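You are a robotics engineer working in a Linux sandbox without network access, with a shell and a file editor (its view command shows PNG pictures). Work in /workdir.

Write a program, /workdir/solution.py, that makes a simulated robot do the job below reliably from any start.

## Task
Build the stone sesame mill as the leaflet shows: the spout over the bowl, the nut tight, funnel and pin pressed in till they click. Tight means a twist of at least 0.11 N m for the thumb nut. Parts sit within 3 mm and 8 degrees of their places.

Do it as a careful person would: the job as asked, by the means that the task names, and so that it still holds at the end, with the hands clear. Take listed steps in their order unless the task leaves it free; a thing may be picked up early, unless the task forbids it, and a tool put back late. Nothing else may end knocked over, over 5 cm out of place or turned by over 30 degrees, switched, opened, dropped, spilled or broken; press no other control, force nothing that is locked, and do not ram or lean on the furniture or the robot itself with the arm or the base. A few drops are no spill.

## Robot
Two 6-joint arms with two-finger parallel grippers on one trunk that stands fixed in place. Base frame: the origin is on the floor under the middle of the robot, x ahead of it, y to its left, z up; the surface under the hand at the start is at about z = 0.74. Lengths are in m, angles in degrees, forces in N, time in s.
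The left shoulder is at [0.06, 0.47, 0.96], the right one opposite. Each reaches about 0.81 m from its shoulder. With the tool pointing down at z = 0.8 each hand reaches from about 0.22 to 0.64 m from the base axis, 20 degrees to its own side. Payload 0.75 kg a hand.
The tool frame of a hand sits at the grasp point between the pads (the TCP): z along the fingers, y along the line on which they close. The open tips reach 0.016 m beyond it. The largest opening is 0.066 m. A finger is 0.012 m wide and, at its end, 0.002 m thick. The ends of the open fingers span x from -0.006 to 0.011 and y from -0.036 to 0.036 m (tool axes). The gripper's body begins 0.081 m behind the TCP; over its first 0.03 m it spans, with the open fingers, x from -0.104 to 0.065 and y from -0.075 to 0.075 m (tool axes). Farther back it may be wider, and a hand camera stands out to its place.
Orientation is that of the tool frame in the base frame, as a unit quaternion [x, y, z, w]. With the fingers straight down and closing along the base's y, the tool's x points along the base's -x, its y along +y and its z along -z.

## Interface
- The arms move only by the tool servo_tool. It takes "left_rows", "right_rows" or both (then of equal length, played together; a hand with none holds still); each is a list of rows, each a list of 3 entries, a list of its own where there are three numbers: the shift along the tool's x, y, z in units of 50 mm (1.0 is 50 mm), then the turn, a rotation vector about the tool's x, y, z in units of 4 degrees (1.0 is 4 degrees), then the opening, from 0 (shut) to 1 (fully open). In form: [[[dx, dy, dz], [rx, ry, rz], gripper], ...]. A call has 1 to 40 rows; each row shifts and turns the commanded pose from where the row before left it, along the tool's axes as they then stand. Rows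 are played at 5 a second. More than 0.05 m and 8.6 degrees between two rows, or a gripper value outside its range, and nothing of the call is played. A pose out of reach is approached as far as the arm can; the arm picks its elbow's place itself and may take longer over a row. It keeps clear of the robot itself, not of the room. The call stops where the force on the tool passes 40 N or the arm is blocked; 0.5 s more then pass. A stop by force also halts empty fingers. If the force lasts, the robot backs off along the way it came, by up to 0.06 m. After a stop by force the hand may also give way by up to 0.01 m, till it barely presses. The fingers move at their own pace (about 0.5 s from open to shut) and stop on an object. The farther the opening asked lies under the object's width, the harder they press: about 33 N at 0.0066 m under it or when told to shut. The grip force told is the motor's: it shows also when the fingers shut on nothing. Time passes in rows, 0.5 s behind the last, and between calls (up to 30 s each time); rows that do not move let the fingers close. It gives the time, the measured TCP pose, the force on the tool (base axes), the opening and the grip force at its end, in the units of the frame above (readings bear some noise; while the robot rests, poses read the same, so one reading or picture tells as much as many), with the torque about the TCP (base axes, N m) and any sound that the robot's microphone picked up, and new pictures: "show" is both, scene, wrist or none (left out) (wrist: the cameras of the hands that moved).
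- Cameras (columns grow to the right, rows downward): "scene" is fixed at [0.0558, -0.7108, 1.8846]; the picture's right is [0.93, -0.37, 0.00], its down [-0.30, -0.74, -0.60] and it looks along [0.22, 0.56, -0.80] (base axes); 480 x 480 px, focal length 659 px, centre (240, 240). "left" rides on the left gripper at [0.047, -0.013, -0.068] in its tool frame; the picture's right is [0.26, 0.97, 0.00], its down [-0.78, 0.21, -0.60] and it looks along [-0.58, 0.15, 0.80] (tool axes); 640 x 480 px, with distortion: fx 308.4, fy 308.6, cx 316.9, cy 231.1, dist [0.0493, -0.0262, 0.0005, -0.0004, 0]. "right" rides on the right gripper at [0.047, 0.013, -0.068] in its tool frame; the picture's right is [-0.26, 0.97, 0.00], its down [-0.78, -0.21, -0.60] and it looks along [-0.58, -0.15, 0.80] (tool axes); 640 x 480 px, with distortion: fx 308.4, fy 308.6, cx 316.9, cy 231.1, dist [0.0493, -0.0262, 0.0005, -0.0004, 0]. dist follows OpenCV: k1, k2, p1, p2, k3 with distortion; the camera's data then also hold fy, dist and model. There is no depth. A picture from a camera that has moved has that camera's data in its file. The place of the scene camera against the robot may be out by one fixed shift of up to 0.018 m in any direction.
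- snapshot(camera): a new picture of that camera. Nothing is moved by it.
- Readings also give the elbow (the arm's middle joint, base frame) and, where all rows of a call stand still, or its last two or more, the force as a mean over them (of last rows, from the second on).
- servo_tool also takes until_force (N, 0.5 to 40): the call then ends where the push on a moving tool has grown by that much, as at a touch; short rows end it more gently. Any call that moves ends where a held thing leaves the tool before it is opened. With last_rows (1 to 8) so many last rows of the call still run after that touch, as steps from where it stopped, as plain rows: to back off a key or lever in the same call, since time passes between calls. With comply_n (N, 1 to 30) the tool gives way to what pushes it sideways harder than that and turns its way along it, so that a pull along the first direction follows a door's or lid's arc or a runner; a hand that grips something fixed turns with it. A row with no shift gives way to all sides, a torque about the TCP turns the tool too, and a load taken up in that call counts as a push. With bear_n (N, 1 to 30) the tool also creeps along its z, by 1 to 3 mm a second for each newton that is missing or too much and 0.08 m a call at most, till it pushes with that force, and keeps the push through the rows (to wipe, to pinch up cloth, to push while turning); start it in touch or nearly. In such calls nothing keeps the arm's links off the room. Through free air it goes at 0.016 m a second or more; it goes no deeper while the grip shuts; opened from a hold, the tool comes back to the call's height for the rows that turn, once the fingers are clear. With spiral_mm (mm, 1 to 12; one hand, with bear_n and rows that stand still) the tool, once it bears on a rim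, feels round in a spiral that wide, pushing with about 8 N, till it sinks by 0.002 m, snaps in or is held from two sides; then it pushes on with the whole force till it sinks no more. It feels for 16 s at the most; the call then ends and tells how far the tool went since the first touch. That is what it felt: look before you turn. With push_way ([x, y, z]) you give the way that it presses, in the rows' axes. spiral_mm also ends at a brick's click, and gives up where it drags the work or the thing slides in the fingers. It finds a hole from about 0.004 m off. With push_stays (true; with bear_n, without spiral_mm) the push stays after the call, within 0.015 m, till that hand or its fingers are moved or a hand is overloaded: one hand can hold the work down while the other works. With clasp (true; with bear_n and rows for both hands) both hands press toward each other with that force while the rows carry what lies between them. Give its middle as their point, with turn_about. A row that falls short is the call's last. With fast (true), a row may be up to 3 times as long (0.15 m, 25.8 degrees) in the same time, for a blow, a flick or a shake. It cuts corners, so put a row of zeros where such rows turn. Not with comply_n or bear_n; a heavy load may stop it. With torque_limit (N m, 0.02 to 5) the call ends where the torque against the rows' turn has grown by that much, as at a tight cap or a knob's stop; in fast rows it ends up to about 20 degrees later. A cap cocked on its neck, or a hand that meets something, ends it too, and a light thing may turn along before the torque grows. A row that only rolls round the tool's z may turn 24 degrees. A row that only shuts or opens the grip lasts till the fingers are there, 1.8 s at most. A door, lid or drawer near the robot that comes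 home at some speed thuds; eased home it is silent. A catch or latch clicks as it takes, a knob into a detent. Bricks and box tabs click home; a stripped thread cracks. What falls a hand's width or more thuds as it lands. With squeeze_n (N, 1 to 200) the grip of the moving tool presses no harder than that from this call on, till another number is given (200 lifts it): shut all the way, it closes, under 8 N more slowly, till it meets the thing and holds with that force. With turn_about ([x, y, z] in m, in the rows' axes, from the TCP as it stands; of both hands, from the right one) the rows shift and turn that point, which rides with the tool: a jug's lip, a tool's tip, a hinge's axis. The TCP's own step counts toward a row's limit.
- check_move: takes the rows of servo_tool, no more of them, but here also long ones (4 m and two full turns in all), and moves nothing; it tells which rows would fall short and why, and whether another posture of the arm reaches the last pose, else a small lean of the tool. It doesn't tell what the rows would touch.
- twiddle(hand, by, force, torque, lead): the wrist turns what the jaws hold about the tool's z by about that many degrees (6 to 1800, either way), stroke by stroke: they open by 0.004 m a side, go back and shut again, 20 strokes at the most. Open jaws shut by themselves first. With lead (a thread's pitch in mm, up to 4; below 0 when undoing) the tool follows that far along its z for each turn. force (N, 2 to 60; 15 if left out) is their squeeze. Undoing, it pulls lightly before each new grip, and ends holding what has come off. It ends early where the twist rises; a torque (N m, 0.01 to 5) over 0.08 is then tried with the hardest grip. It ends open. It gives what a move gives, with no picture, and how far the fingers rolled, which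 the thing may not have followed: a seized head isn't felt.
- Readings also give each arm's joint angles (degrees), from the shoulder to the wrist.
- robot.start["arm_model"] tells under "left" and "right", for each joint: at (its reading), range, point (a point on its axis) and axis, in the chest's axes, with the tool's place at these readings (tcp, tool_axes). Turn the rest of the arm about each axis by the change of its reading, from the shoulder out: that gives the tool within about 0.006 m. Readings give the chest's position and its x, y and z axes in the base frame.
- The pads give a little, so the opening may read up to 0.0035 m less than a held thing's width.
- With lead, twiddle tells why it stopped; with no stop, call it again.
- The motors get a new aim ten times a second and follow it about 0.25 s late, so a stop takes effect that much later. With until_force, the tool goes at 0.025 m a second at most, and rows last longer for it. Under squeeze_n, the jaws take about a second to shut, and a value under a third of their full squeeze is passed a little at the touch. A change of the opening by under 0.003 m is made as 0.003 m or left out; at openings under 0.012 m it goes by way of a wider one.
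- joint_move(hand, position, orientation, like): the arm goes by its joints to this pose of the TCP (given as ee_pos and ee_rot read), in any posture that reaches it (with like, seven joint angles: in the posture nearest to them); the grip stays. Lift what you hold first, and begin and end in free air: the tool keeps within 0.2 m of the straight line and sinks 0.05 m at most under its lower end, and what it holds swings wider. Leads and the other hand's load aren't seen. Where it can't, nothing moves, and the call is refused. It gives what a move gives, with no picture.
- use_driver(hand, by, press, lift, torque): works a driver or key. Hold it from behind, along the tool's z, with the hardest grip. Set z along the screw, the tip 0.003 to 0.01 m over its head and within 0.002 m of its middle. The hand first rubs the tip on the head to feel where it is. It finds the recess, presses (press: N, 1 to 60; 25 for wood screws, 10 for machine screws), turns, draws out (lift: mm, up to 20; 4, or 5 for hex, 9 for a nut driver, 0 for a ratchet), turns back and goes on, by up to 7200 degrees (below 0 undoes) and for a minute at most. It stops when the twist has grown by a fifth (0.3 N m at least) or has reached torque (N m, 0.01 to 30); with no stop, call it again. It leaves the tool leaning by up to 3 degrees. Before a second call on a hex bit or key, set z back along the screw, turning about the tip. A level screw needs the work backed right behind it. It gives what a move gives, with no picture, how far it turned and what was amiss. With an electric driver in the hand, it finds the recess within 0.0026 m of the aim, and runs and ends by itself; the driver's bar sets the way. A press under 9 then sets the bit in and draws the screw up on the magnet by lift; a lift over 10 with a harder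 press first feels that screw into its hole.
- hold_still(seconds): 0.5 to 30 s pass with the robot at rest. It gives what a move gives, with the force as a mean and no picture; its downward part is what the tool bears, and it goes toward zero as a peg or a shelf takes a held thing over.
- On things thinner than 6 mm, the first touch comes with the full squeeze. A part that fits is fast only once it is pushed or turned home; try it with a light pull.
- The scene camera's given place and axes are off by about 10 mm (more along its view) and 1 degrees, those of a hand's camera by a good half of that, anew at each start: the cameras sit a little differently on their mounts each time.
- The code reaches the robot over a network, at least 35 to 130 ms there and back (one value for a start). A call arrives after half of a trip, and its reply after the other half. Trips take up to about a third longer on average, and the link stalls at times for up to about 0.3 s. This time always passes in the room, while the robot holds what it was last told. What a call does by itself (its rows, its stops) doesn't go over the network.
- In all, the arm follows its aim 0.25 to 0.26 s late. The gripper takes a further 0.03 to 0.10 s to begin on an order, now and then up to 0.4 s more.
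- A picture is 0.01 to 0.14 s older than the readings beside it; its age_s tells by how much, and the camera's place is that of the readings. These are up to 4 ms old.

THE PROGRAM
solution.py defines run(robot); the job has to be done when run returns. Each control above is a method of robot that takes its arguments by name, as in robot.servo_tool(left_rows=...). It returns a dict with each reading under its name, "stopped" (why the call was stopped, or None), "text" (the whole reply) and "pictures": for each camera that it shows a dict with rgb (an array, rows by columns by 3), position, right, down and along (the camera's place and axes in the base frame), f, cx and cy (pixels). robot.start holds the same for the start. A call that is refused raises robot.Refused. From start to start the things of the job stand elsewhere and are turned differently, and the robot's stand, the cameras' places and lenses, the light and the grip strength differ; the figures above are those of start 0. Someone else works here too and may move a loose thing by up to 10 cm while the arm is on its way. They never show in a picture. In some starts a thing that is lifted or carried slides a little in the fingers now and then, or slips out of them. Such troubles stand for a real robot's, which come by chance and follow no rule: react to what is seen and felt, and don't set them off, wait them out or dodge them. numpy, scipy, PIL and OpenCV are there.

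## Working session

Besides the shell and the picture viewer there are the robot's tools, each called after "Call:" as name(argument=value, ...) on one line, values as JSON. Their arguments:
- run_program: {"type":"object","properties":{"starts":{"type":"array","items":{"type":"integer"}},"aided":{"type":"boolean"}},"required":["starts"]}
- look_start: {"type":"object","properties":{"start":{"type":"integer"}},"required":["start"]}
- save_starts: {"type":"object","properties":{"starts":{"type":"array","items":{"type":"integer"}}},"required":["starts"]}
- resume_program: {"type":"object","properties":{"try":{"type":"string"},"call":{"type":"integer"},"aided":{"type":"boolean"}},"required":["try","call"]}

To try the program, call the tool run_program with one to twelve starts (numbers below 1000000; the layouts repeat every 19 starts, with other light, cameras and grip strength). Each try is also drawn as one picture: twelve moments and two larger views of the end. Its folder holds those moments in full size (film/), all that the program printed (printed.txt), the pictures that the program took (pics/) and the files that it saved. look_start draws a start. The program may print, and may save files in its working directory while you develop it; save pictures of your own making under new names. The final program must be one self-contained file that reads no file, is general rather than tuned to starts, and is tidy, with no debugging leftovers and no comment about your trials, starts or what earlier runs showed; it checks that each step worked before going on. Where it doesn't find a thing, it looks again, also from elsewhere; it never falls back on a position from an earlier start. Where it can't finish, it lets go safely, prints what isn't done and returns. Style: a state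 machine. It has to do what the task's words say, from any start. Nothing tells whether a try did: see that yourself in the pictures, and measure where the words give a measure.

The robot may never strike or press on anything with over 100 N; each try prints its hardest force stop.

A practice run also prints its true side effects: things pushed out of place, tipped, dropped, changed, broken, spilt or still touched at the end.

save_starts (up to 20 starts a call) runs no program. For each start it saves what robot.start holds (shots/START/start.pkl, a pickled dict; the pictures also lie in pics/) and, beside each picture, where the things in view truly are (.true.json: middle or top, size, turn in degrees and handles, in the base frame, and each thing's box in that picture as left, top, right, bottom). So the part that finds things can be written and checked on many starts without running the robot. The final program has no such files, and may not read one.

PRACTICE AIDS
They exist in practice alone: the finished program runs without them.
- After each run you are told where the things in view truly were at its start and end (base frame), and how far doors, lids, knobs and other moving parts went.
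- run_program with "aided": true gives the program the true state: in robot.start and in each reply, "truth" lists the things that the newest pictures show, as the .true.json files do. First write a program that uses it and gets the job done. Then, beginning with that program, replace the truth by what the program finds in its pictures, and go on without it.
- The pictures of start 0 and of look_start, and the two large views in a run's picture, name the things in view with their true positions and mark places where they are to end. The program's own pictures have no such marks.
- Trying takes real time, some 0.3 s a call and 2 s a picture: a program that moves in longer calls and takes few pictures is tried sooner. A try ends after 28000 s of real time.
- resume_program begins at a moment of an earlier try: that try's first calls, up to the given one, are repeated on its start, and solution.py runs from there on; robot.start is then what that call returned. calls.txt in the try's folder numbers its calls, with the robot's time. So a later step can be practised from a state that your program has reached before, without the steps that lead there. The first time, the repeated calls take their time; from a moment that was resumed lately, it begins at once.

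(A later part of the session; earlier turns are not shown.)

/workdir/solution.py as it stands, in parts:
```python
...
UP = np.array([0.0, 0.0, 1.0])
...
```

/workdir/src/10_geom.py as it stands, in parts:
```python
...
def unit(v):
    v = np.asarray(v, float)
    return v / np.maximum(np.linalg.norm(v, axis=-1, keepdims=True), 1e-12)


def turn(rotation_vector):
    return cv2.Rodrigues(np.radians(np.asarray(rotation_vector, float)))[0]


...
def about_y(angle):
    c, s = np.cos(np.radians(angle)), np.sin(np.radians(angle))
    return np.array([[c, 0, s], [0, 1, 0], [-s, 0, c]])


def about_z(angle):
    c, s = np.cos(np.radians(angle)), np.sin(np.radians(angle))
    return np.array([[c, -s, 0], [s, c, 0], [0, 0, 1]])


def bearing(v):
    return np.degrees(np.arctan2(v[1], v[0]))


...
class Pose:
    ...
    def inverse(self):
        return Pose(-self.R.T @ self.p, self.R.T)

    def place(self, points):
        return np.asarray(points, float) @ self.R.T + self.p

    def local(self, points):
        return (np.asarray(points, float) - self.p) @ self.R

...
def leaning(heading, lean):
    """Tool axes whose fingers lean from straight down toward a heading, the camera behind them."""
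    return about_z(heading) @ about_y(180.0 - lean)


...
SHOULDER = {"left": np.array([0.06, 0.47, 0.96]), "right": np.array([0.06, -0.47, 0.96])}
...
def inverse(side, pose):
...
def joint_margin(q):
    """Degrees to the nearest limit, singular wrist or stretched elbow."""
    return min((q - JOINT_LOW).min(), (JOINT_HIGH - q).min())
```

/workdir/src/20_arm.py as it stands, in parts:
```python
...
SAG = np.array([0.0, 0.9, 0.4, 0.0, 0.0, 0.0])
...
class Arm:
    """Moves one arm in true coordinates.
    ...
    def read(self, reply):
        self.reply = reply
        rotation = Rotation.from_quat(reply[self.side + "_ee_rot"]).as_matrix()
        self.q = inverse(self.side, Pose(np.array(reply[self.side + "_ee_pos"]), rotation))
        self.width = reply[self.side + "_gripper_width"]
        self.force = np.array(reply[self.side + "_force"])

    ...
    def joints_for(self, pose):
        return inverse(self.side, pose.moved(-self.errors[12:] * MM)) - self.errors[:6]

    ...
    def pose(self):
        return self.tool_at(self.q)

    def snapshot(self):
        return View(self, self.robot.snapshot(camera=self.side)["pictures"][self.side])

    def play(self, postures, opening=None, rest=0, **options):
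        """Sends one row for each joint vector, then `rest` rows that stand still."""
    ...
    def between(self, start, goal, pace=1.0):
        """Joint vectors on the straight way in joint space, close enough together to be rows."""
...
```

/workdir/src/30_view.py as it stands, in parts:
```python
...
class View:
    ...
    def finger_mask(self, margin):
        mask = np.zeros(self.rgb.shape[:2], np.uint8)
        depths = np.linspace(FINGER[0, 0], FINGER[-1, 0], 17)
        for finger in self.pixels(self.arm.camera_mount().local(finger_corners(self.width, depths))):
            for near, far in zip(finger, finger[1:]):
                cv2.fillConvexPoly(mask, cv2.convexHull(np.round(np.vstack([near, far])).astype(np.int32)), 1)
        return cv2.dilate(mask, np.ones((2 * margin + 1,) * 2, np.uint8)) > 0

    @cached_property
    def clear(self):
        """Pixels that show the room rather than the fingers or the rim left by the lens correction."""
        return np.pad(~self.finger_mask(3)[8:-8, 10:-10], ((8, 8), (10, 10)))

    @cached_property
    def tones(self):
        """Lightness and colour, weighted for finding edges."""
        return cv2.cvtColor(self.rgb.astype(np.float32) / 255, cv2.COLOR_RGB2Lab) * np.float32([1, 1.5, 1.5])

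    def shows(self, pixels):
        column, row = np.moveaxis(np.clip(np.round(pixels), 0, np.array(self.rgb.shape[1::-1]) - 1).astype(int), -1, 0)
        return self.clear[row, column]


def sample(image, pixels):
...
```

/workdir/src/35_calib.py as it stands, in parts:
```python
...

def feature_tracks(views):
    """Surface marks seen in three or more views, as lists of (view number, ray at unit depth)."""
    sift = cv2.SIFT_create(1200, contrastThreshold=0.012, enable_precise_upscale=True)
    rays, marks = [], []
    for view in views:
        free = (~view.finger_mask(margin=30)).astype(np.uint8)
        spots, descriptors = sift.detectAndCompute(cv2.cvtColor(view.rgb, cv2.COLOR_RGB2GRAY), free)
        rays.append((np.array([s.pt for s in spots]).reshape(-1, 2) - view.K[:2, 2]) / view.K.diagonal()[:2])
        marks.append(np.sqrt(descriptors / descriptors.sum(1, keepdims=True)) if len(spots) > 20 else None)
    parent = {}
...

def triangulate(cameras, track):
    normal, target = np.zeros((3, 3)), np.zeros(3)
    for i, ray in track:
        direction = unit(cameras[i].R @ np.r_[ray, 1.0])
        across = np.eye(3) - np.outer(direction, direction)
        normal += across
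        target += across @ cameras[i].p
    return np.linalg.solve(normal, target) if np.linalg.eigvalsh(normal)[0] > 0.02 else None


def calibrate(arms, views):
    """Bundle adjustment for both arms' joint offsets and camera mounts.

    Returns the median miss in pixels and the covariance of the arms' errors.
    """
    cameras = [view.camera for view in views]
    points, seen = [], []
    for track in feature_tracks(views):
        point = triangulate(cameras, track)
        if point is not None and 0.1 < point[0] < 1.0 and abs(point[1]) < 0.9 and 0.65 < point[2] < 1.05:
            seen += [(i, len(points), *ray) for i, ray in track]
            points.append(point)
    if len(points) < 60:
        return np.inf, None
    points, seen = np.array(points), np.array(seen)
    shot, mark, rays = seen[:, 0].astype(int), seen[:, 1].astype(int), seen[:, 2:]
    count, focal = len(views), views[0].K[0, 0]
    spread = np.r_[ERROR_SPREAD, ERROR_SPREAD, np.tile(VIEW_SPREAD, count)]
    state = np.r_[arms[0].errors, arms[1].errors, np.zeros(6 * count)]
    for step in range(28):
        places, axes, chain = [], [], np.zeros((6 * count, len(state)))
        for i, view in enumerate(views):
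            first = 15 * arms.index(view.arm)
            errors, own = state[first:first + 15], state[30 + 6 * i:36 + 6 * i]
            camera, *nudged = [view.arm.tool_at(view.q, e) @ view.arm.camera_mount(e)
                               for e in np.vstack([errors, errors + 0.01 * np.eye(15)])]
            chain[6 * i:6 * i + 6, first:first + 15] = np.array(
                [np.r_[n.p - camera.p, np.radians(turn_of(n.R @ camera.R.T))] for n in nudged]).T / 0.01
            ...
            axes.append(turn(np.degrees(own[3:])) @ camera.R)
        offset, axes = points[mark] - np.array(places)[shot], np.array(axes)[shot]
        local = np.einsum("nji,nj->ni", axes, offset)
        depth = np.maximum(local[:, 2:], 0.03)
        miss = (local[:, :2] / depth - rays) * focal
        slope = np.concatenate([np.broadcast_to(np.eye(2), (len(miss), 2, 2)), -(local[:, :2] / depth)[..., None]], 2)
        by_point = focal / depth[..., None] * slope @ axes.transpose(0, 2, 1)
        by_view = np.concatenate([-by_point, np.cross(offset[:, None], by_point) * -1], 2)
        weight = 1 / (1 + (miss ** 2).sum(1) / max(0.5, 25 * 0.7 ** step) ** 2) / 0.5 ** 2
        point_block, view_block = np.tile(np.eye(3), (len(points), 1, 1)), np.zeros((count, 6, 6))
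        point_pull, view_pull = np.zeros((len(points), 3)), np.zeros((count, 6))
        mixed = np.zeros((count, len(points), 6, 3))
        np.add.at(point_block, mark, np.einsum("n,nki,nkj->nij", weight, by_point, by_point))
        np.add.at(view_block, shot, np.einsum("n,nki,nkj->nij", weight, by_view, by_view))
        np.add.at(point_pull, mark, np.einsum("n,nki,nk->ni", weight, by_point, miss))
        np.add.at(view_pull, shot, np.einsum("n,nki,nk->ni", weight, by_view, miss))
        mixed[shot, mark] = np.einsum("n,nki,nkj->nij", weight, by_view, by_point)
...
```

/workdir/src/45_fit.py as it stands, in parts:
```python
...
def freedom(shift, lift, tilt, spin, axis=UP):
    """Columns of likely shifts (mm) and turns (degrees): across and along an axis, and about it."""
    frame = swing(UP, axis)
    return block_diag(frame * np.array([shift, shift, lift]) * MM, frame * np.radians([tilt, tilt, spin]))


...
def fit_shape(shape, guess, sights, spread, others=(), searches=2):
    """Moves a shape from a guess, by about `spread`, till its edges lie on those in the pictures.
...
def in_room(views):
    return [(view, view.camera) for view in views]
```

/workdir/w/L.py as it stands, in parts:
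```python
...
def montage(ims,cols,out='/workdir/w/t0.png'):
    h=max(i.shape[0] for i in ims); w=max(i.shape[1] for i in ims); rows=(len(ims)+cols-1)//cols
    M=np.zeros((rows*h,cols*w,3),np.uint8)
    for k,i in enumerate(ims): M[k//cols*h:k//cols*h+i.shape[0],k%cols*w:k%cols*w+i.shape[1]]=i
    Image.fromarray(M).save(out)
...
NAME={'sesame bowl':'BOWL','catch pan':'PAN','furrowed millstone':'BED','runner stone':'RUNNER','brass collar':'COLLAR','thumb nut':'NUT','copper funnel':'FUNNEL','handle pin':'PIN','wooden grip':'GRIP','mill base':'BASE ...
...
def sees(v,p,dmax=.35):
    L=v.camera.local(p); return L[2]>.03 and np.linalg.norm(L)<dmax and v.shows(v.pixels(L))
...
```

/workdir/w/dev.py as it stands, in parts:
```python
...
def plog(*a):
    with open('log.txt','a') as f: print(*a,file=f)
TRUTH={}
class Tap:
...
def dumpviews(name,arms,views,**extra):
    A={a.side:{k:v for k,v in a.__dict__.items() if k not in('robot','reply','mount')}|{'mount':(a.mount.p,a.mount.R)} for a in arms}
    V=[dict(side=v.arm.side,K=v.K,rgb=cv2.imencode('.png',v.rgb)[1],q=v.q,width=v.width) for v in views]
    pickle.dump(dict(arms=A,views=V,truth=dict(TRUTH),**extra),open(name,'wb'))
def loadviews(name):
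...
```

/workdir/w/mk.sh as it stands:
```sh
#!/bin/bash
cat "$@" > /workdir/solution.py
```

View /workdir/w/t0.png

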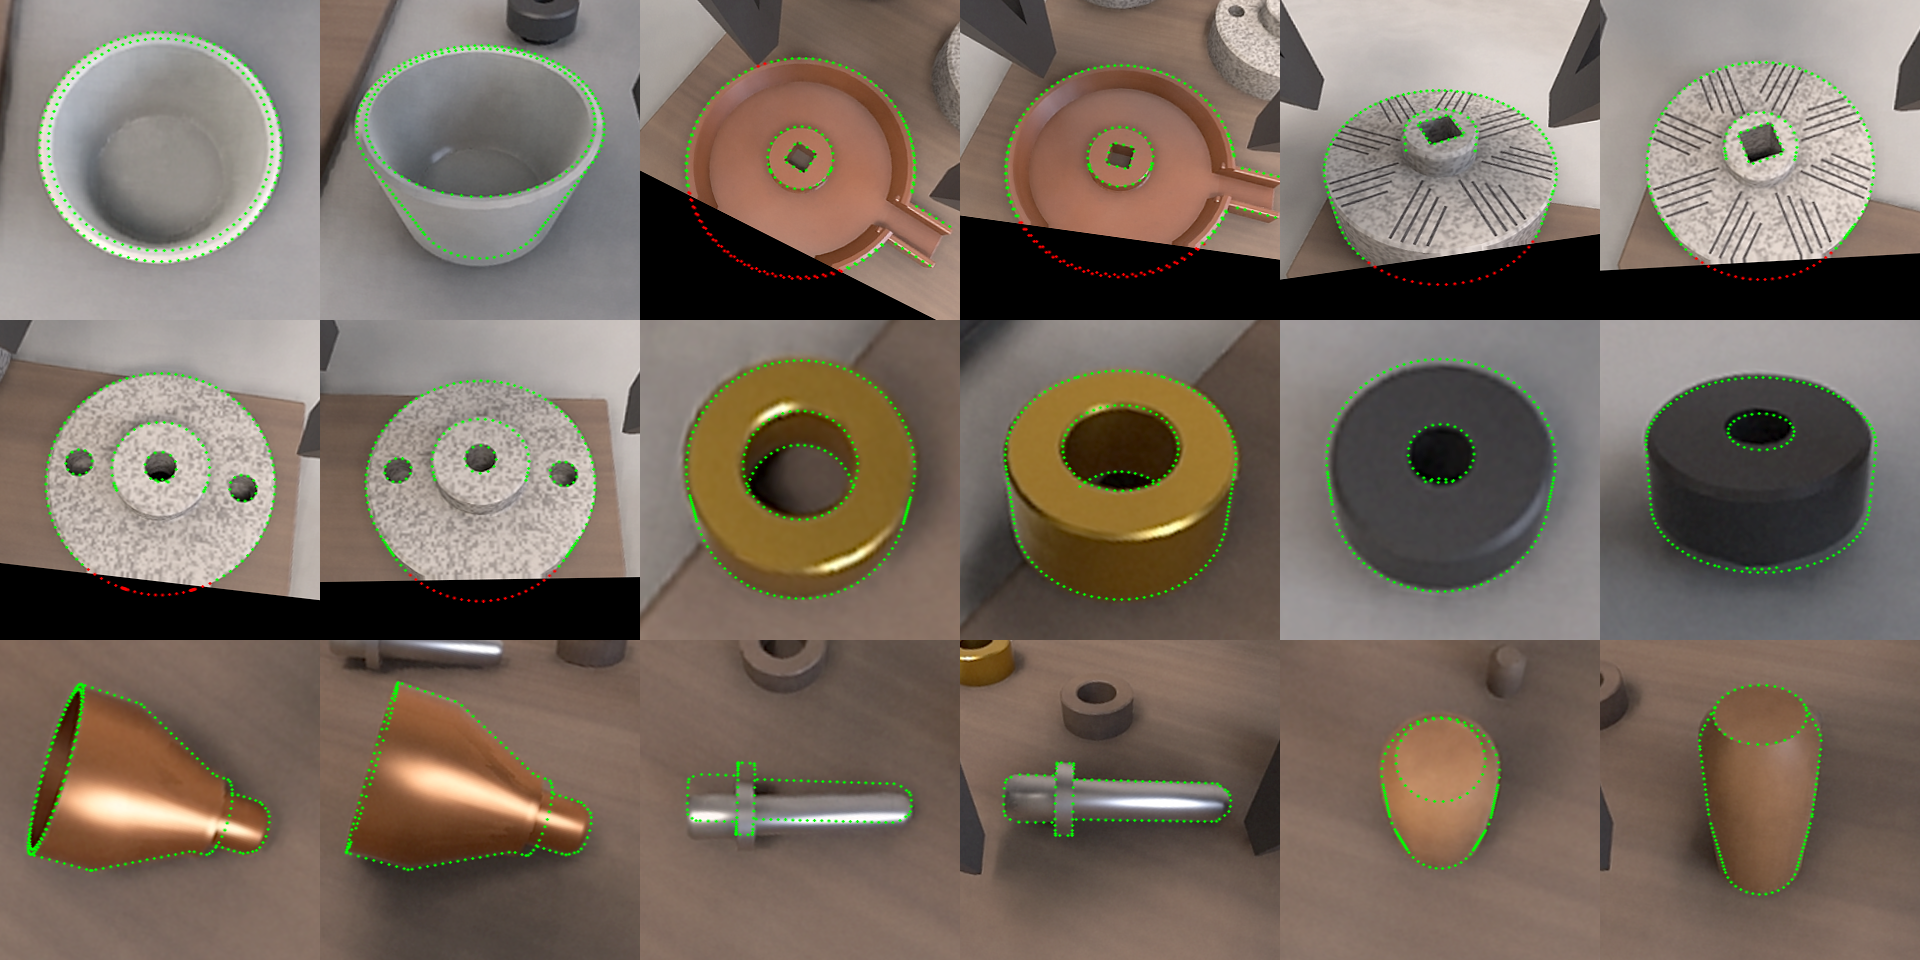

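```bash
cd /workdir; cat > w/e2.py <<'E'
SURVEY=[(0.34,0.19,-15,-20,5),(0.37,0.12,65,-15,20),(0.49,0.07,45,-25,20),(0.51,0.25,-80,-15,0),(0.47,0.52,-90,-20,-15),(0.32,0.5,-85,-25,-10),(0.4,0.55,-20,-25,15),(0.36,0.45,-10,-25,-20),(0.31,0.44,20,-15,25)]
MIRROR=np.array([-1,1,1,-1,1,-1])
def side_q(A,q): return q if A.side=='left' else q*MIRROR
PARK=inverse('left',Pose(np.array([0.28,0.55,1.1]),leaning(10,0)))
def goto(A,q,rest=2): return A.play(A.between(A.aim,q-SAG),rest=rest)
def viewpoint(target,heading,lean,d):
    R=leaning(heading,lean); return Pose(np.array(target)-R@(np.array([.0475,0,-.068])+d*np.array([-.42,0,.91])),R)
def run(robot):
    robot=Tap(robot); arms=[Arm(robot,s) for s in('left','right')]; views=[]; t0=time.time()
    goto(arms[1],side_q(arms[1],PARK),0)
    for A in arms:
        for x,y,h,l,t in (SURVEY if A.side=='left' else SURVEY[::-1]):
            goto(A,side_q(A,inverse('left',Pose(np.array([x,y,1.0]),leaning(h,l)@turn([t,0,0]))))); views.append(A.snapshot())
        goto(A,side_q(A,PARK),0)
    plog('time',time.time()-t0)
    for A in arms: A.errors=np.zeros(15)
    e,C=calibrate(arms,views); plog(e,arms[0].errors.round(2),arms[1].errors.round(2),time.time()-t0)
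    b=TRUTH['mill base']; sp=np.array(b['centre'])-about_z(b['yaw'])[:,0]*.035; sp[2]=.85
    for A in arms:
        h0=bearing(sp-SHOULDER[A.side])
        for dh,l,d in ((-35,10,.22),(0,32,.18),(35,10,.22)):
            for l2 in range(l,50,5):
                p=viewpoint(sp,h0+dh,l2,d); q=A.joints_for(p)
                if joint_margin(q)>3: break
            else: continue
            plog(A.side,l2,p.p,q); goto(A,q); views.append(A.snapshot())
        goto(A,side_q(A,PARK),0)
    dumpviews('v.pkl',arms,views,scene=robot.snapshot(camera='scene')['pictures']['scene']); plog('time',time.time()-t0)
E
w/mk.sh src/*.py w/dev.py w/e2.py
```

```text
(no output)
```

Call:
run_program(starts=[0,1,5], aided=true)

```text
start 0: the program ran to its end; ended at 87 s after 54 calls; force stops 0; side effects: none; picture: runs/011_start0/film.png
truly, at the start (base frame, m): mill base middle [0.434, 0.054, 0.826], turned 173.0 degrees; sesame bowl middle [0.37, -0.089, 0.765], turned 14.0 degrees; catch pan middle [0.354, 0.315, 0.756], turned -83.0 degrees; furrowed millstone middle [0.513, 0.457, 0.765], turned -128.0 degrees; runner stone middle [0.54, 0.243, 0.769], turned 79.0 degrees; brass collar middle [0.296, -0.296, 0.754], turned 95.0 degrees; wooden grip middle [0.439, -0.284, 0.771], turned -93.0 degrees; thumb nut middle [0.466, -0.376, 0.748], turned 66.0 degrees; copper funnel middle [0.613, -0.073, 0.752], turned -142.0 degrees; handle pin middle [0.461, -0.153, 0.756], turned 61.0 degrees; mill fittings board middle [0.414, -0.2, 0.751], turned -93.0 degrees; millstone board middle [0.436, 0.315, 0.744], turned -89.0 degrees; sesame mill leaflet middle [0.75, 0.043, 0.873], turned -91.0 degrees
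truly, at the end (base frame, m): mill base middle [0.434, 0.054, 0.826], turned 173.0 degrees; sesame bowl middle [0.37, -0.089, 0.765], turned 14.0 degrees; catch pan middle [0.354, 0.315, 0.756], turned -83.0 degrees; furrowed millstone middle [0.513, 0.457, 0.765], turned -128.0 degrees; runner stone middle [0.54, 0.243, 0.769], turned 79.0 degrees; brass collar middle [0.296, -0.296, 0.754], turned 95.0 degrees; wooden grip middle [0.439, -0.284, 0.771], turned -93.0 degrees; thumb nut middle [0.466, -0.376, 0.748], turned 66.0 degrees; copper funnel middle [0.613, -0.073, 0.752], turned -142.0 degrees; handle pin middle [0.461, -0.153, 0.756], turned 61.0 degrees; blue tea bowl middle [0.423, -0.638, 0.763], turned -90.0 degrees

start 1: the program ran to its end; ended at 85 s after 54 calls; force stops 0; side effects: none; picture: runs/011_start1/film.png
truly, at the start (base frame, m): mill base middle [0.512, -0.094, 0.826], turned -96.0 degrees; sesame bowl middle [0.583, -0.271, 0.765], turned 120.0 degrees; catch pan middle [0.413, 0.204, 0.756], turned 107.0 degrees; furrowed millstone middle [0.615, 0.358, 0.765], turned -82.0 degrees; runner stone middle [0.566, 0.158, 0.769], turned -86.0 degrees; brass collar middle [0.521, -0.591, 0.746], turned -111.0 degrees; wooden grip middle [0.489, -0.429, 0.771], turned 10.0 degrees; thumb nut middle [0.399, -0.543, 0.748], turned 174.0 degrees; copper funnel middle [0.499, -0.276, 0.76], turned 89.0 degrees; handle pin middle [0.535, -0.377, 0.776], turned -90.0 degrees; millstone board middle [0.486, 0.214, 0.744], turned -86.0 degrees; mill fittings board middle [0.505, -0.365, 0.751], turned -90.0 degrees
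truly, at the end (base frame, m): mill base middle [0.512, -0.094, 0.826], turned -96.0 degrees; sesame bowl middle [0.583, -0.271, 0.765], turned 120.0 degrees; catch pan middle [0.413, 0.204, 0.756], turned 107.0 degrees; furrowed millstone middle [0.615, 0.358, 0.765], turned -82.0 degrees; runner stone middle [0.566, 0.158, 0.769], turned -86.0 degrees; brass collar middle [0.521, -0.591, 0.746], turned -111.0 degrees; wooden grip middle [0.489, -0.429, 0.771], turned 10.0 degrees; thumb nut middle [0.399, -0.543, 0.748], turned 174.0 degrees; copper funnel middle [0.499, -0.276, 0.76], turned 89.0 degrees; handle pin middle [0.535, -0.377, 0.776], turned -90.0 degrees

start 5: the program ran to its end; ended at 86 s after 54 calls; force stops 0; side effects: none; picture: runs/011_start5/film.png
truly, at the start (base frame, m): mill base middle [0.499, 0.062, 0.826], turned -113.0 degrees; sesame bowl middle [0.607, -0.211, 0.761], turned -47.0 degrees; catch pan middle [0.398, 0.376, 0.756], turned -77.0 degrees; furrowed millstone middle [0.535, 0.548, 0.764], turned -127.0 degrees; runner stone middle [0.54, 0.333, 0.769], turned -77.0 degrees; brass collar middle [0.315, -0.103, 0.752], turned 95.0 degrees; wooden grip middle [0.43, -0.311, 0.771], turned -170.0 degrees; thumb nut middle [0.425, -0.374, 0.748], turned 68.0 degrees; copper funnel middle [0.296, -0.018, 0.752], turned 118.0 degrees; handle pin middle [0.434, -0.162, 0.756], turned -130.0 degrees; mill fittings board middle [0.455, -0.215, 0.751], turned -90.0 degrees; millstone board middle [0.452, 0.377, 0.744], turned -77.0 degrees
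truly, at the end (base frame, m): mill base middle [0.499, 0.062, 0.826], turned -113.0 degrees; sesame bowl middle [0.607, -0.211, 0.761], turned -47.0 degrees; catch pan middle [0.398, 0.376, 0.756], turned -77.0 degrees; furrowed millstone middle [0.535, 0.548, 0.764], turned -127.0 degrees; runner stone middle [0.54, 0.333, 0.769], turned -77.0 degrees; wooden grip middle [0.43, -0.311, 0.771], turned -170.0 degrees; thumb nut middle [0.425, -0.374, 0.748], turned 68.0 degrees; blue tea bowl middle [0.423, -0.638, 0.763], turned -90.0 degrees; millstone board middle [0.452, 0.377, 0.744], turned -77.0 degrees
```

```bash
cd /workdir; tail -n 20 runs/011_*/log.txt
```

```text
==> runs/011_start0/log.txt <==
time 42.05552315711975
0.20422976049905484 [ 0.49 -0.18 -0.08 -2.81 -1.19 -0.89  5.5  -2.37 -3.18 -0.57  0.74 -0.01  0.    0.01  0.01] [-0.31 -0.17  0.34 -0.65  0.3  -3.01  2.99  8.91 -0.71 -0.63 -0.38 -0.11 -0.   -0.01 -0.01] 45.5415415763855
left 10 [0.458  0.116  0.9724] [-39.6597  42.6838  50.7339  -3.9264  80.6089  43.3288]
left 32 [0.4167 0.1032 0.9164] [-46.287   28.0629  91.0428   2.814   30.3575   0.892 ]
left 10 [0.4028 0.0623 0.9724] [-52.9138  42.6843  50.733    9.5518  80.6095 -41.5421]
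right 15 [0.3945 0.0273 0.9661] [59.7298 59.6131 21.8893 -9.4559 86.9186 45.1263]
right 32 [ 0.4226 -0.0089  0.9164] [52.1247 41.0102 69.4534  0.6463 37.0702  3.0136]
right 15 [ 0.4644 -0.0277  0.9661] [ 44.5193  59.6122  21.8909  10.7495  86.9177 -39.1003]
time 66.27072310447693

==> runs/011_start1/log.txt <==
time 41.517988443374634
inf [0. 0. 0. 0. 0. 0. 0. 0. 0. 0. 0. 0. 0. 0. 0.] [0. 0. 0. 0. 0. 0. 0. 0. 0. 0. 0. 0. 0. 0. 0.] 43.46130871772766
left 25 [0.506  0.0369 0.9508] [-38.5849  58.2044  29.7608 -18.2649  74.7593  47.8274]
left 32 [ 0.467  -0.0027  0.9164] [-49.27    48.2513  56.8149  -0.      42.9338   0.    ]
left 25 [ 0.4221 -0.0354  0.9508] [-59.9552  58.2044  29.7608  18.2649  74.7593 -47.8274]
right 10 [ 0.449  -0.0674  0.9724] [48.3261 49.7581 38.0557 -6.6083 84.6745 41.4708]
right 32 [ 0.4603 -0.1091  0.9164] [42.0369 32.4095 83.8105 -0.     31.7801 -0.    ]
right 10 [ 0.5006 -0.1247  0.9724] [ 35.7477  49.7581  38.0557   6.6083  84.6745 -41.4708]
time 62.48686623573303

==> runs/011_start5/log.txt <==
time 41.96809434890747
0.1751060139995969 [-0.57 -0.09 -0.34  3.09  0.75 -1.36 -1.63 -3.37 -1.79 -0.43  0.41 -0.    0.   -0.11 -0.04] [ 0.8  -0.31 -0.12 -0.76 -1.9  -0.92 -1.89 -1.29  0.41 -0.29  0.2  -0.01 -0.    0.11  0.04] 45.41766095161438
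left 10 [0.4949 0.159  0.9724] [-32.5208  43.0715  50.1604  -9.8194  79.0025  43.7397]
left 32 [0.4553 0.1419 0.9164] [-39.1196  28.2899  90.7875  -3.1023  28.5978   1.3828]
left 10 [0.4457 0.0997 0.9724] [-45.723   43.0669  50.1682   3.6372  78.9972 -40.9971]
right 30 [0.4119 0.0648 0.942 ] [ 62.3978  61.4266  27.6286 -21.9233  73.2045  51.3652]
right 32 [0.466  0.036  0.9164] [50.455  54.3863 46.3736  0.7654 49.5698  0.9065]
right 30 [ 0.5058 -0.0105  0.942 ] [ 38.5133  61.4381  27.6069  23.4469  73.2191 -49.5419]
time 65.64777493476868
```

```bash
cd /workdir; cat > w/t.py <<'E'
exec(open('w/L.py').read())
arms,V,D=loadviews('runs/011_start1/v.pkl')
tr=feature_tracks(V[:18]); print(len(tr)); tr=feature_tracks(V); print(len(tr))
ims=[]
for i,v in enumerate(V):
    im=v.rgb.copy()
    for t in tr:
        for k,r in t:
            if k==i: cv2.circle(im,tuple(int(c) for c in r*v.K.diagonal()[:2]+v.K[:2,2]),4,(0,255,0),-1)
    ims.append(cv2.resize(im,None,fx=.5,fy=.5,interpolation=cv2.INTER_AREA))
montage(ims,6)
E
python3 w/t.py
```

```text
66
180
```

View /workdir/w/t0.png

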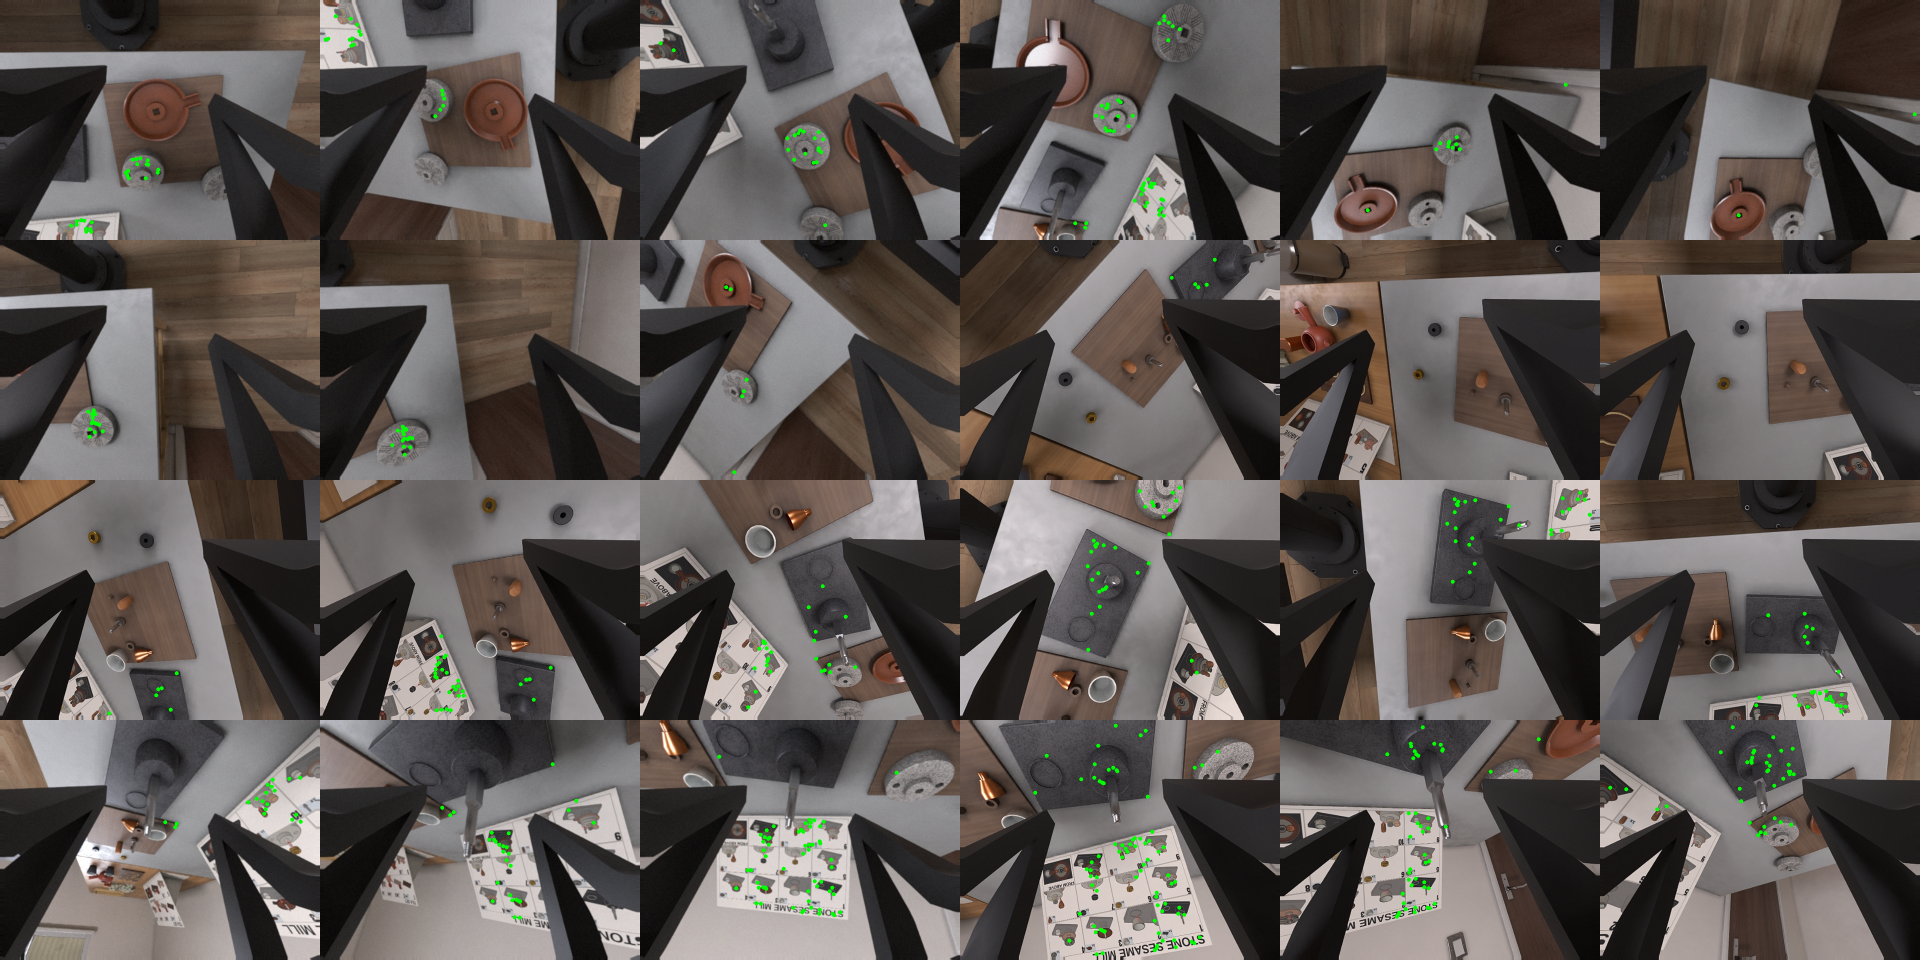

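```bash
cd /workdir; python3 - <<'E'
s=open('src/35_calib.py').read()
a=s.index('def feature_tracks'); b=s.index('def triangulate')
s=s[:a]+'''def feature_tracks(views, gate):
    """Surface marks seen in several views, as lists of (view number, ray at unit depth).

    Two rays may miss each other by the angle `gate`; a wide gate needs the pictures' own geometry to agree.
    """
    rays, marks = zip(*(view.features for view in views))
    cameras = [view.camera for view in views]
    directions = [unit(np.c_[r, np.ones(len(r))] @ c.R.T).astype(np.float32) for r, c in zip(rays, cameras)]
    parent = {}

    def root(node):
        while parent.setdefault(node, node) != node:
            node = parent[node]
        return node

    for i, j in itertools.combinations(range(len(views)), 2):
        if min(len(rays[i]), len(rays[j])) < 20:
            continue
        baseline = unit(cameras[j].p - cameras[i].p).astype(np.float32)
        gap = 1 - marks[i] @ marks[j].T
        gap[np.abs(directions[i] @ np.cross(directions[j], baseline).T) > np.radians(gate)] = 1
        gap[(directions[i] @ baseline)[:, None] < directions[j] @ baseline - np.radians(gate)] = 1
        rows, best = np.arange(len(gap)), gap.argmin(1)
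        nearest, mutual = gap[rows, best], gap.argmin(0)[best] == rows
        gap[rows, best] = 1
        pairs = np.c_[rows, best][mutual & (nearest < 0.65 * gap.min(1)) & (nearest < 0.075)]
        if gate > 2 and len(pairs) >= 12:
            _, agree = cv2.findEssentialMat(rays[i][pairs[:, 0]], rays[j][pairs[:, 1]], np.eye(3),
                                            cv2.USAC_DEFAULT, 0.999, 0.003, 400)
            pairs = pairs[agree.ravel() > 0] if agree is not None else []
        if len(pairs) >= (11 if gate > 2 else 4):
            for a, b in pairs:
                parent[root((i, a))] = root((j, b))
    groups = {}
    for node in list(parent):
        groups.setdefault(root(node), []).append(node)
    return [[(i, rays[i][k]) for i, k in group] for group in groups.values()
            if len({i for i, _ in group}) == len(group)]


'''+s[b:]
s=s.replace('def calibrate(arms, views):','def calibrate(arms, views, gate):').replace('feature_tracks(views):\n        point','feature_tracks(views, gate):\n        point')
s=s.replace("if point is not None and 0.1 < point[0] < 1.0 and abs(point[1]) < 0.9 and 0.65 < point[2] < 1.05:","if point is not None and all(0.06 < cameras[i].local(point)[2] < 2.0 for i, _ in track):")
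s=s.replace("for step in range(28):","for step in range(22 if gate > 2 else 10):").replace("max(0.5, 25 * 0.7 ** step)","max(0.5, 3 * gate * 0.7 ** step)")
s=s.replace("np.linalg.eigvalsh(normal)[0] > 0.02","np.linalg.eigvalsh(normal)[0] > 0.005")
open('src/35_calib.py','w').write(s)
s=open('src/30_view.py').read()
s=s.replace('''    def shows(self''','''    @cached_property
    def features(self):
        """Rays at unit depth and descriptors of the surface marks in the picture."""
        grey = cv2.cvtColor(self.rgb, cv2.COLOR_RGB2GRAY).astype(np.float32)
        detail = grey - cv2.GaussianBlur(grey, (0, 0), 12)
        even = detail / (np.sqrt(cv2.GaussianBlur(detail ** 2, (0, 0), 12)) + 6)
        sift = cv2.SIFT_create(1200, contrastThreshold=0.025, enable_precise_upscale=True)
        free = np.pad(~self.finger_mask(22)[12:-12, 12:-12], 12).astype(np.uint8)
        spots, descriptors = sift.detectAndCompute(np.clip(128 + 50 * even, 0, 255).astype(np.uint8), free)
        if not spots:
            return np.zeros((0, 2)), None
        rays = (np.array([spot.pt for spot in spots]) - self.K[:2, 2]) / self.K.diagonal()[:2]
        return rays, np.sqrt(descriptors / descriptors.sum(1, keepdims=True))

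    def shows(self''')
open('src/30_view.py','w').write(s)
E
cat >> w/L.py <<'E'
def truth_fit(n,t,V,dmax=.42):
    sh=globals()[NAME[n]]; c=np.array(t['centre'])
    if n=='catch pan': c=c-about_z(t['yaw'])[:,0]*.014
    vs=[v for v in V if sees(v,c,dmax)]; best=None
    for az in (range(0,360,30) if t['tilt']>3 else [0]):
        R=about_z(az)@about_y(t['tilt']) if t['tilt']>3 else about_z(t['yaw']); g=Pose(c-R[:,2]*sh.height/2,R)
        if not vs: return None,vs,None
        f=fit_shape(sh,g,in_room(vs),freedom(3,2,1,8 if t['tilt']>3 else 1,UP) if t['tilt']<=3 else freedom(3,2,4,10))
        if best is None or f.support>best.support: best=f
    return best,vs,(best.pose.place([0,0,sh.height/2])-c)*1e3
def truth_report(V,T):
    for n in NAME:
        if n in T and n not in('mill base','handle pin','copper funnel'):
            f,vs,d=truth_fit(n,T[n],V)
            if f: print('    %-20s'%n,T[n]['centre'],len(vs),'sup %.2f'%f.support,d.round(1))
E
cat > w/t.py <<'E'
exec(open('w/L.py').read())
for s in (1,0,5):
    arms,V,D=loadviews(f'runs/011_start{s}/v.pkl'); A=list(arms.values())
    for sub in (V[:18],V):
        for a in A: a.errors=np.zeros(15)
        for gate in (10,.7):
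            t=time.time(); e,C=calibrate(A,sub,gate); print(s,len(sub),gate,'px %.2f t %.1f'%(e,time.time()-t),len(calibrate.info[0]),calibrate.info[1].min(),int(np.median(calibrate.info[1])),np.mean([len(v.features[0]) for v in sub]))
            for a in A: print('   ',a.errors.round(2))
    print('   sd',np.sqrt(C.diagonal())[:15].round(2)); truth_report(V,D['truth'])
E
python3 w/t.py
```

```text
1 18 10 px 0.17 t 3.7 634 39 66 763.3333333333334
    [-0.01 -0.11  0.32  1.85  0.39  0.52 -3.41 -0.13 -1.37  0.12  0.    0.02 -0.    0.07  0.02]
    [-0.2   0.08 -0.44  2.12 -1.45  1.78 -8.73  5.43  3.73  0.27 -0.9  -0.01  0.   -0.07 -0.02]
1 18 0.7 px 0.20 t 1.2 950 57 104 763.3333333333334
    [ 0.02 -0.2   0.27  1.86  0.4   0.56 -3.8  -0.14 -0.51  0.08 -0.02  0.02 -0.   -0.11 -0.4 ]
    [-0.25  0.05 -0.4   2.12 -1.45  1.82 -8.33  5.54  2.94  0.26 -0.89 -0.01  0.    0.11  0.4 ]
1 24 10 px 0.17 t 3.4 1080 39 83 791.0
    [-0.    0.    0.25  1.9   0.4   0.54 -2.93 -0.1  -0.77  0.11 -0.1   0.02 -0.   -0.21 -0.35]
    [-0.21  0.2  -0.49  2.12 -1.4   1.83 -9.08  5.57  3.52  0.27 -0.87 -0.01  0.    0.21  0.35]
1 24 0.7 px 0.19 t 2.1 1495 57 124 791.0
    [-0.03 -0.05  0.28  1.9   0.34  0.55 -3.17 -0.15 -0.38  0.09 -0.09  0.02 -0.   -0.13 -0.63]
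    [-0.23  0.21 -0.47  2.12 -1.42  1.82 -9.12  5.57  3.41  0.28 -0.85 -0.02  0.    0.13  0.63]
   sd [0.05 0.06 0.06 0.02 0.04 0.35 0.19 0.3  0.28 0.02 0.02 0.35 0.5  0.41 0.45]
    sesame bowl          [0.583, -0.271, 0.765] 4 sup 0.44 [5.1 5.3 1.5]
    catch pan            [0.413, 0.204, 0.756] 2 sup 0.41 [-0.5  3.6 -0.5]
    furrowed millstone   [0.615, 0.358, 0.765] 3 sup 0.41 [-1.1  6.3 -2.2]
    runner stone         [0.566, 0.158, 0.769] 6 sup 0.45 [ 0.3  4.7 -3.5]
    brass collar         [0.521, -0.591, 0.746] 4 sup 0.47 [8.1 4.4 0.5]
    thumb nut            [0.399, -0.543, 0.748] 5 sup 0.61 [7.5 3.4 1.2]
    wooden grip          [0.489, -0.429, 0.771] 5 sup 0.58 [6.1 4.5 1.7]
0 18 10 px 0.17 t 3.3 758 30 95 718.1111111111111
    [ 0.5  -0.3  -0.02 -2.84 -1.18 -0.89  5.58 -2.18 -3.62 -0.53  0.78 -0.01  0.    0.36  0.07]
    [-0.28 -0.35  0.47 -0.63  0.25 -3.08  3.1   8.43 -0.47 -0.69 -0.4  -0.11 -0.   -0.36 -0.07]
0 18 0.7 px 0.21 t 1.1 1091 43 128 718.1111111111111
    [ 0.49 -0.34 -0.01 -2.88 -1.16 -0.86  5.33 -2.09 -3.88 -0.53  0.83 -0.01  0.    0.48  0.14]
    [-0.24 -0.36  0.5  -0.64  0.28 -3.02  2.91  8.68 -1.15 -0.7  -0.37 -0.11 -0.   -0.48 -0.14]
0 24 10 px 0.17 t 3.7 1180 30 109 738.5416666666666
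    [ 0.51 -0.3   0.01 -2.87 -1.2  -0.89  5.39 -2.34 -3.92 -0.58  0.84 -0.01  0.    0.56  0.35]
    [-0.3  -0.3   0.5  -0.63  0.22 -3.1   4.1   8.74 -1.22 -0.66 -0.42 -0.11 -0.   -0.56 -0.35]
0 24 0.7 px 0.20 t 1.9 1558 46 143 738.5416666666666
    [ 0.53 -0.31 -0.   -2.9  -1.16 -0.87  5.3  -2.18 -4.06 -0.55  0.85 -0.01  0.    0.45  0.52]
    [-0.29 -0.32  0.51 -0.63  0.24 -3.09  3.89  8.81 -1.66 -0.66 -0.39 -0.11 -0.   -0.45 -0.52]
   sd [0.05 0.06 0.06 0.02 0.04 0.35 0.2  0.35 0.26 0.02 0.02 0.35 0.5  0.4  0.44]
    sesame bowl          [0.37, -0.089, 0.765] 4 sup 0.44 [ 0.8 -2.8 -0. ]
    catch pan            [0.354, 0.315, 0.756] 6 sup 0.43 [ 3.6 -2.6  1. ]
    furrowed millstone   [0.513, 0.457, 0.765] 5 sup 0.56 [ 4.4 -4.4  3.2]
    runner stone         [0.54, 0.243, 0.769] 6 sup 0.52 [ 3.9 -4.   0.2]
    brass collar         [0.296, -0.296, 0.754] 4 sup 0.42 [-1.8 -1.8 -2.1]
    thumb nut            [0.466, -0.376, 0.748] 3 sup 0.46 [-1.9 -3.7 -1.5]
    wooden grip          [0.439, -0.284, 0.771] 4 sup 0.54 [-0.8 -3.2 -1.1]
5 18 10 px 0.16 t 3.7 885 29 108 808.9444444444445
    [-0.65 -0.52 -0.28  3.11  0.83 -1.38 -1.72 -2.96 -1.8  -0.35  0.43 -0.01  0.   -0.09 -0.35]
    [ 0.66 -0.5   0.1  -0.7  -1.94 -0.89 -1.25 -0.95 -1.31 -0.3   0.26 -0.01 -0.    0.09  0.35]
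5 18 0.7 px 0.21 t 1.3 1235 55 146 808.9444444444445
    [-0.61 -0.28 -0.28  3.1   0.78 -1.39 -2.3  -3.19 -2.02 -0.38  0.52 -0.    0.   -0.41 -0.35]
    [ 0.68 -0.31  0.02 -0.73 -1.94 -0.94 -1.36 -0.98 -0.96 -0.27  0.23 -0.01 -0.    0.41  0.35]
5 24 10 px 0.17 t 3.9 1356 26 123 823.2083333333334
    [-0.52 -0.02 -0.35  3.1   0.85 -1.41 -2.15 -3.07 -2.32 -0.36  0.5  -0.    0.   -0.71  0.11]
    [ 0.74 -0.28 -0.04 -0.75 -1.96 -0.98 -1.47 -0.81  0.75 -0.18  0.18 -0.02 -0.    0.71 -0.11]
5 24 0.7 px 0.19 t 2.2 1807 53 154 823.2083333333334
    [-0.55 -0.08 -0.29  3.09  0.78 -1.42 -2.41 -3.14 -2.08 -0.36  0.54 -0.    0.   -0.79 -0.06]
    [ 0.71 -0.2  -0.11 -0.75 -1.9  -1.01 -1.45 -0.87  0.13 -0.18  0.18 -0.02 -0.    0.79  0.06]
   sd [0.05 0.06 0.06 0.02 0.04 0.35 0.2  0.31 0.28 0.02 0.03 0.35 0.5  0.41 0.45]
    sesame bowl          [0.607, -0.211, 0.761] 2 sup 0.50 [6.7 5.3 2.9]
    catch pan            [0.398, 0.376, 0.756] 3 sup 0.42 [0.6 2.6 3.2]
    furrowed millstone   [0.535, 0.548, 0.764] 4 sup 0.46 [-0.9  3.7  3.7]
    runner stone         [0.54, 0.333, 0.769] 5 sup 0.44 [0.1 5.  2.6]
    brass collar         [0.315, -0.103, 0.752] 3 sup 0.51 [4.5 3.  1. ]
    thumb nut            [0.425, -0.374, 0.748] 3 sup 0.61 [7.  3.9 0.4]
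    wooden grip          [0.43, -0.311, 0.771] 4 sup 0.64 [6.4 3.6 1.2]
```

```bash
cd /workdir; cat > w/t.py <<'E'
exec(open('w/L.py').read())
ims=[]
for s in (1,0,5):
    arms,V,D=loadviews(f'runs/011_start{s}/v.pkl'); A=list(arms.values())
    for a in A: a.errors=np.zeros(15)
    for gate in (10,.7): e,C=calibrate(A,V,gate)
    P=calibrate.info[0]; TRUTH.clear(); TRUTH.update(D['truth']); dumpviews(f'w/sv{s}.pkl',A,V,points=P)
    im=np.full((900,640,3),255,np.uint8)
    for p in P:
        if .1<p[0]<.9 and abs(p[1])<.8:
            col=cv2.applyColorMap(np.uint8([[np.clip((p[2]-.73)/.04*255,0,255)]]),cv2.COLORMAP_JET)[0,0][::-1].tolist()
            cv2.circle(im,(int(320-p[1]*400),int(380-p[0]*400)),2,col,-1)
            if p[0]<.66: cv2.circle(im,(int(320-p[1]*400),int(850-(p[2]-.73)*5000)),2,col,-1)
    for z in (.74,.748,.76): im[int(850-(z-.73)*5000),::3]=0
    ims.append(im)
montage(ims,3)
E
python3 w/t.py
```

```text
(no output)
```

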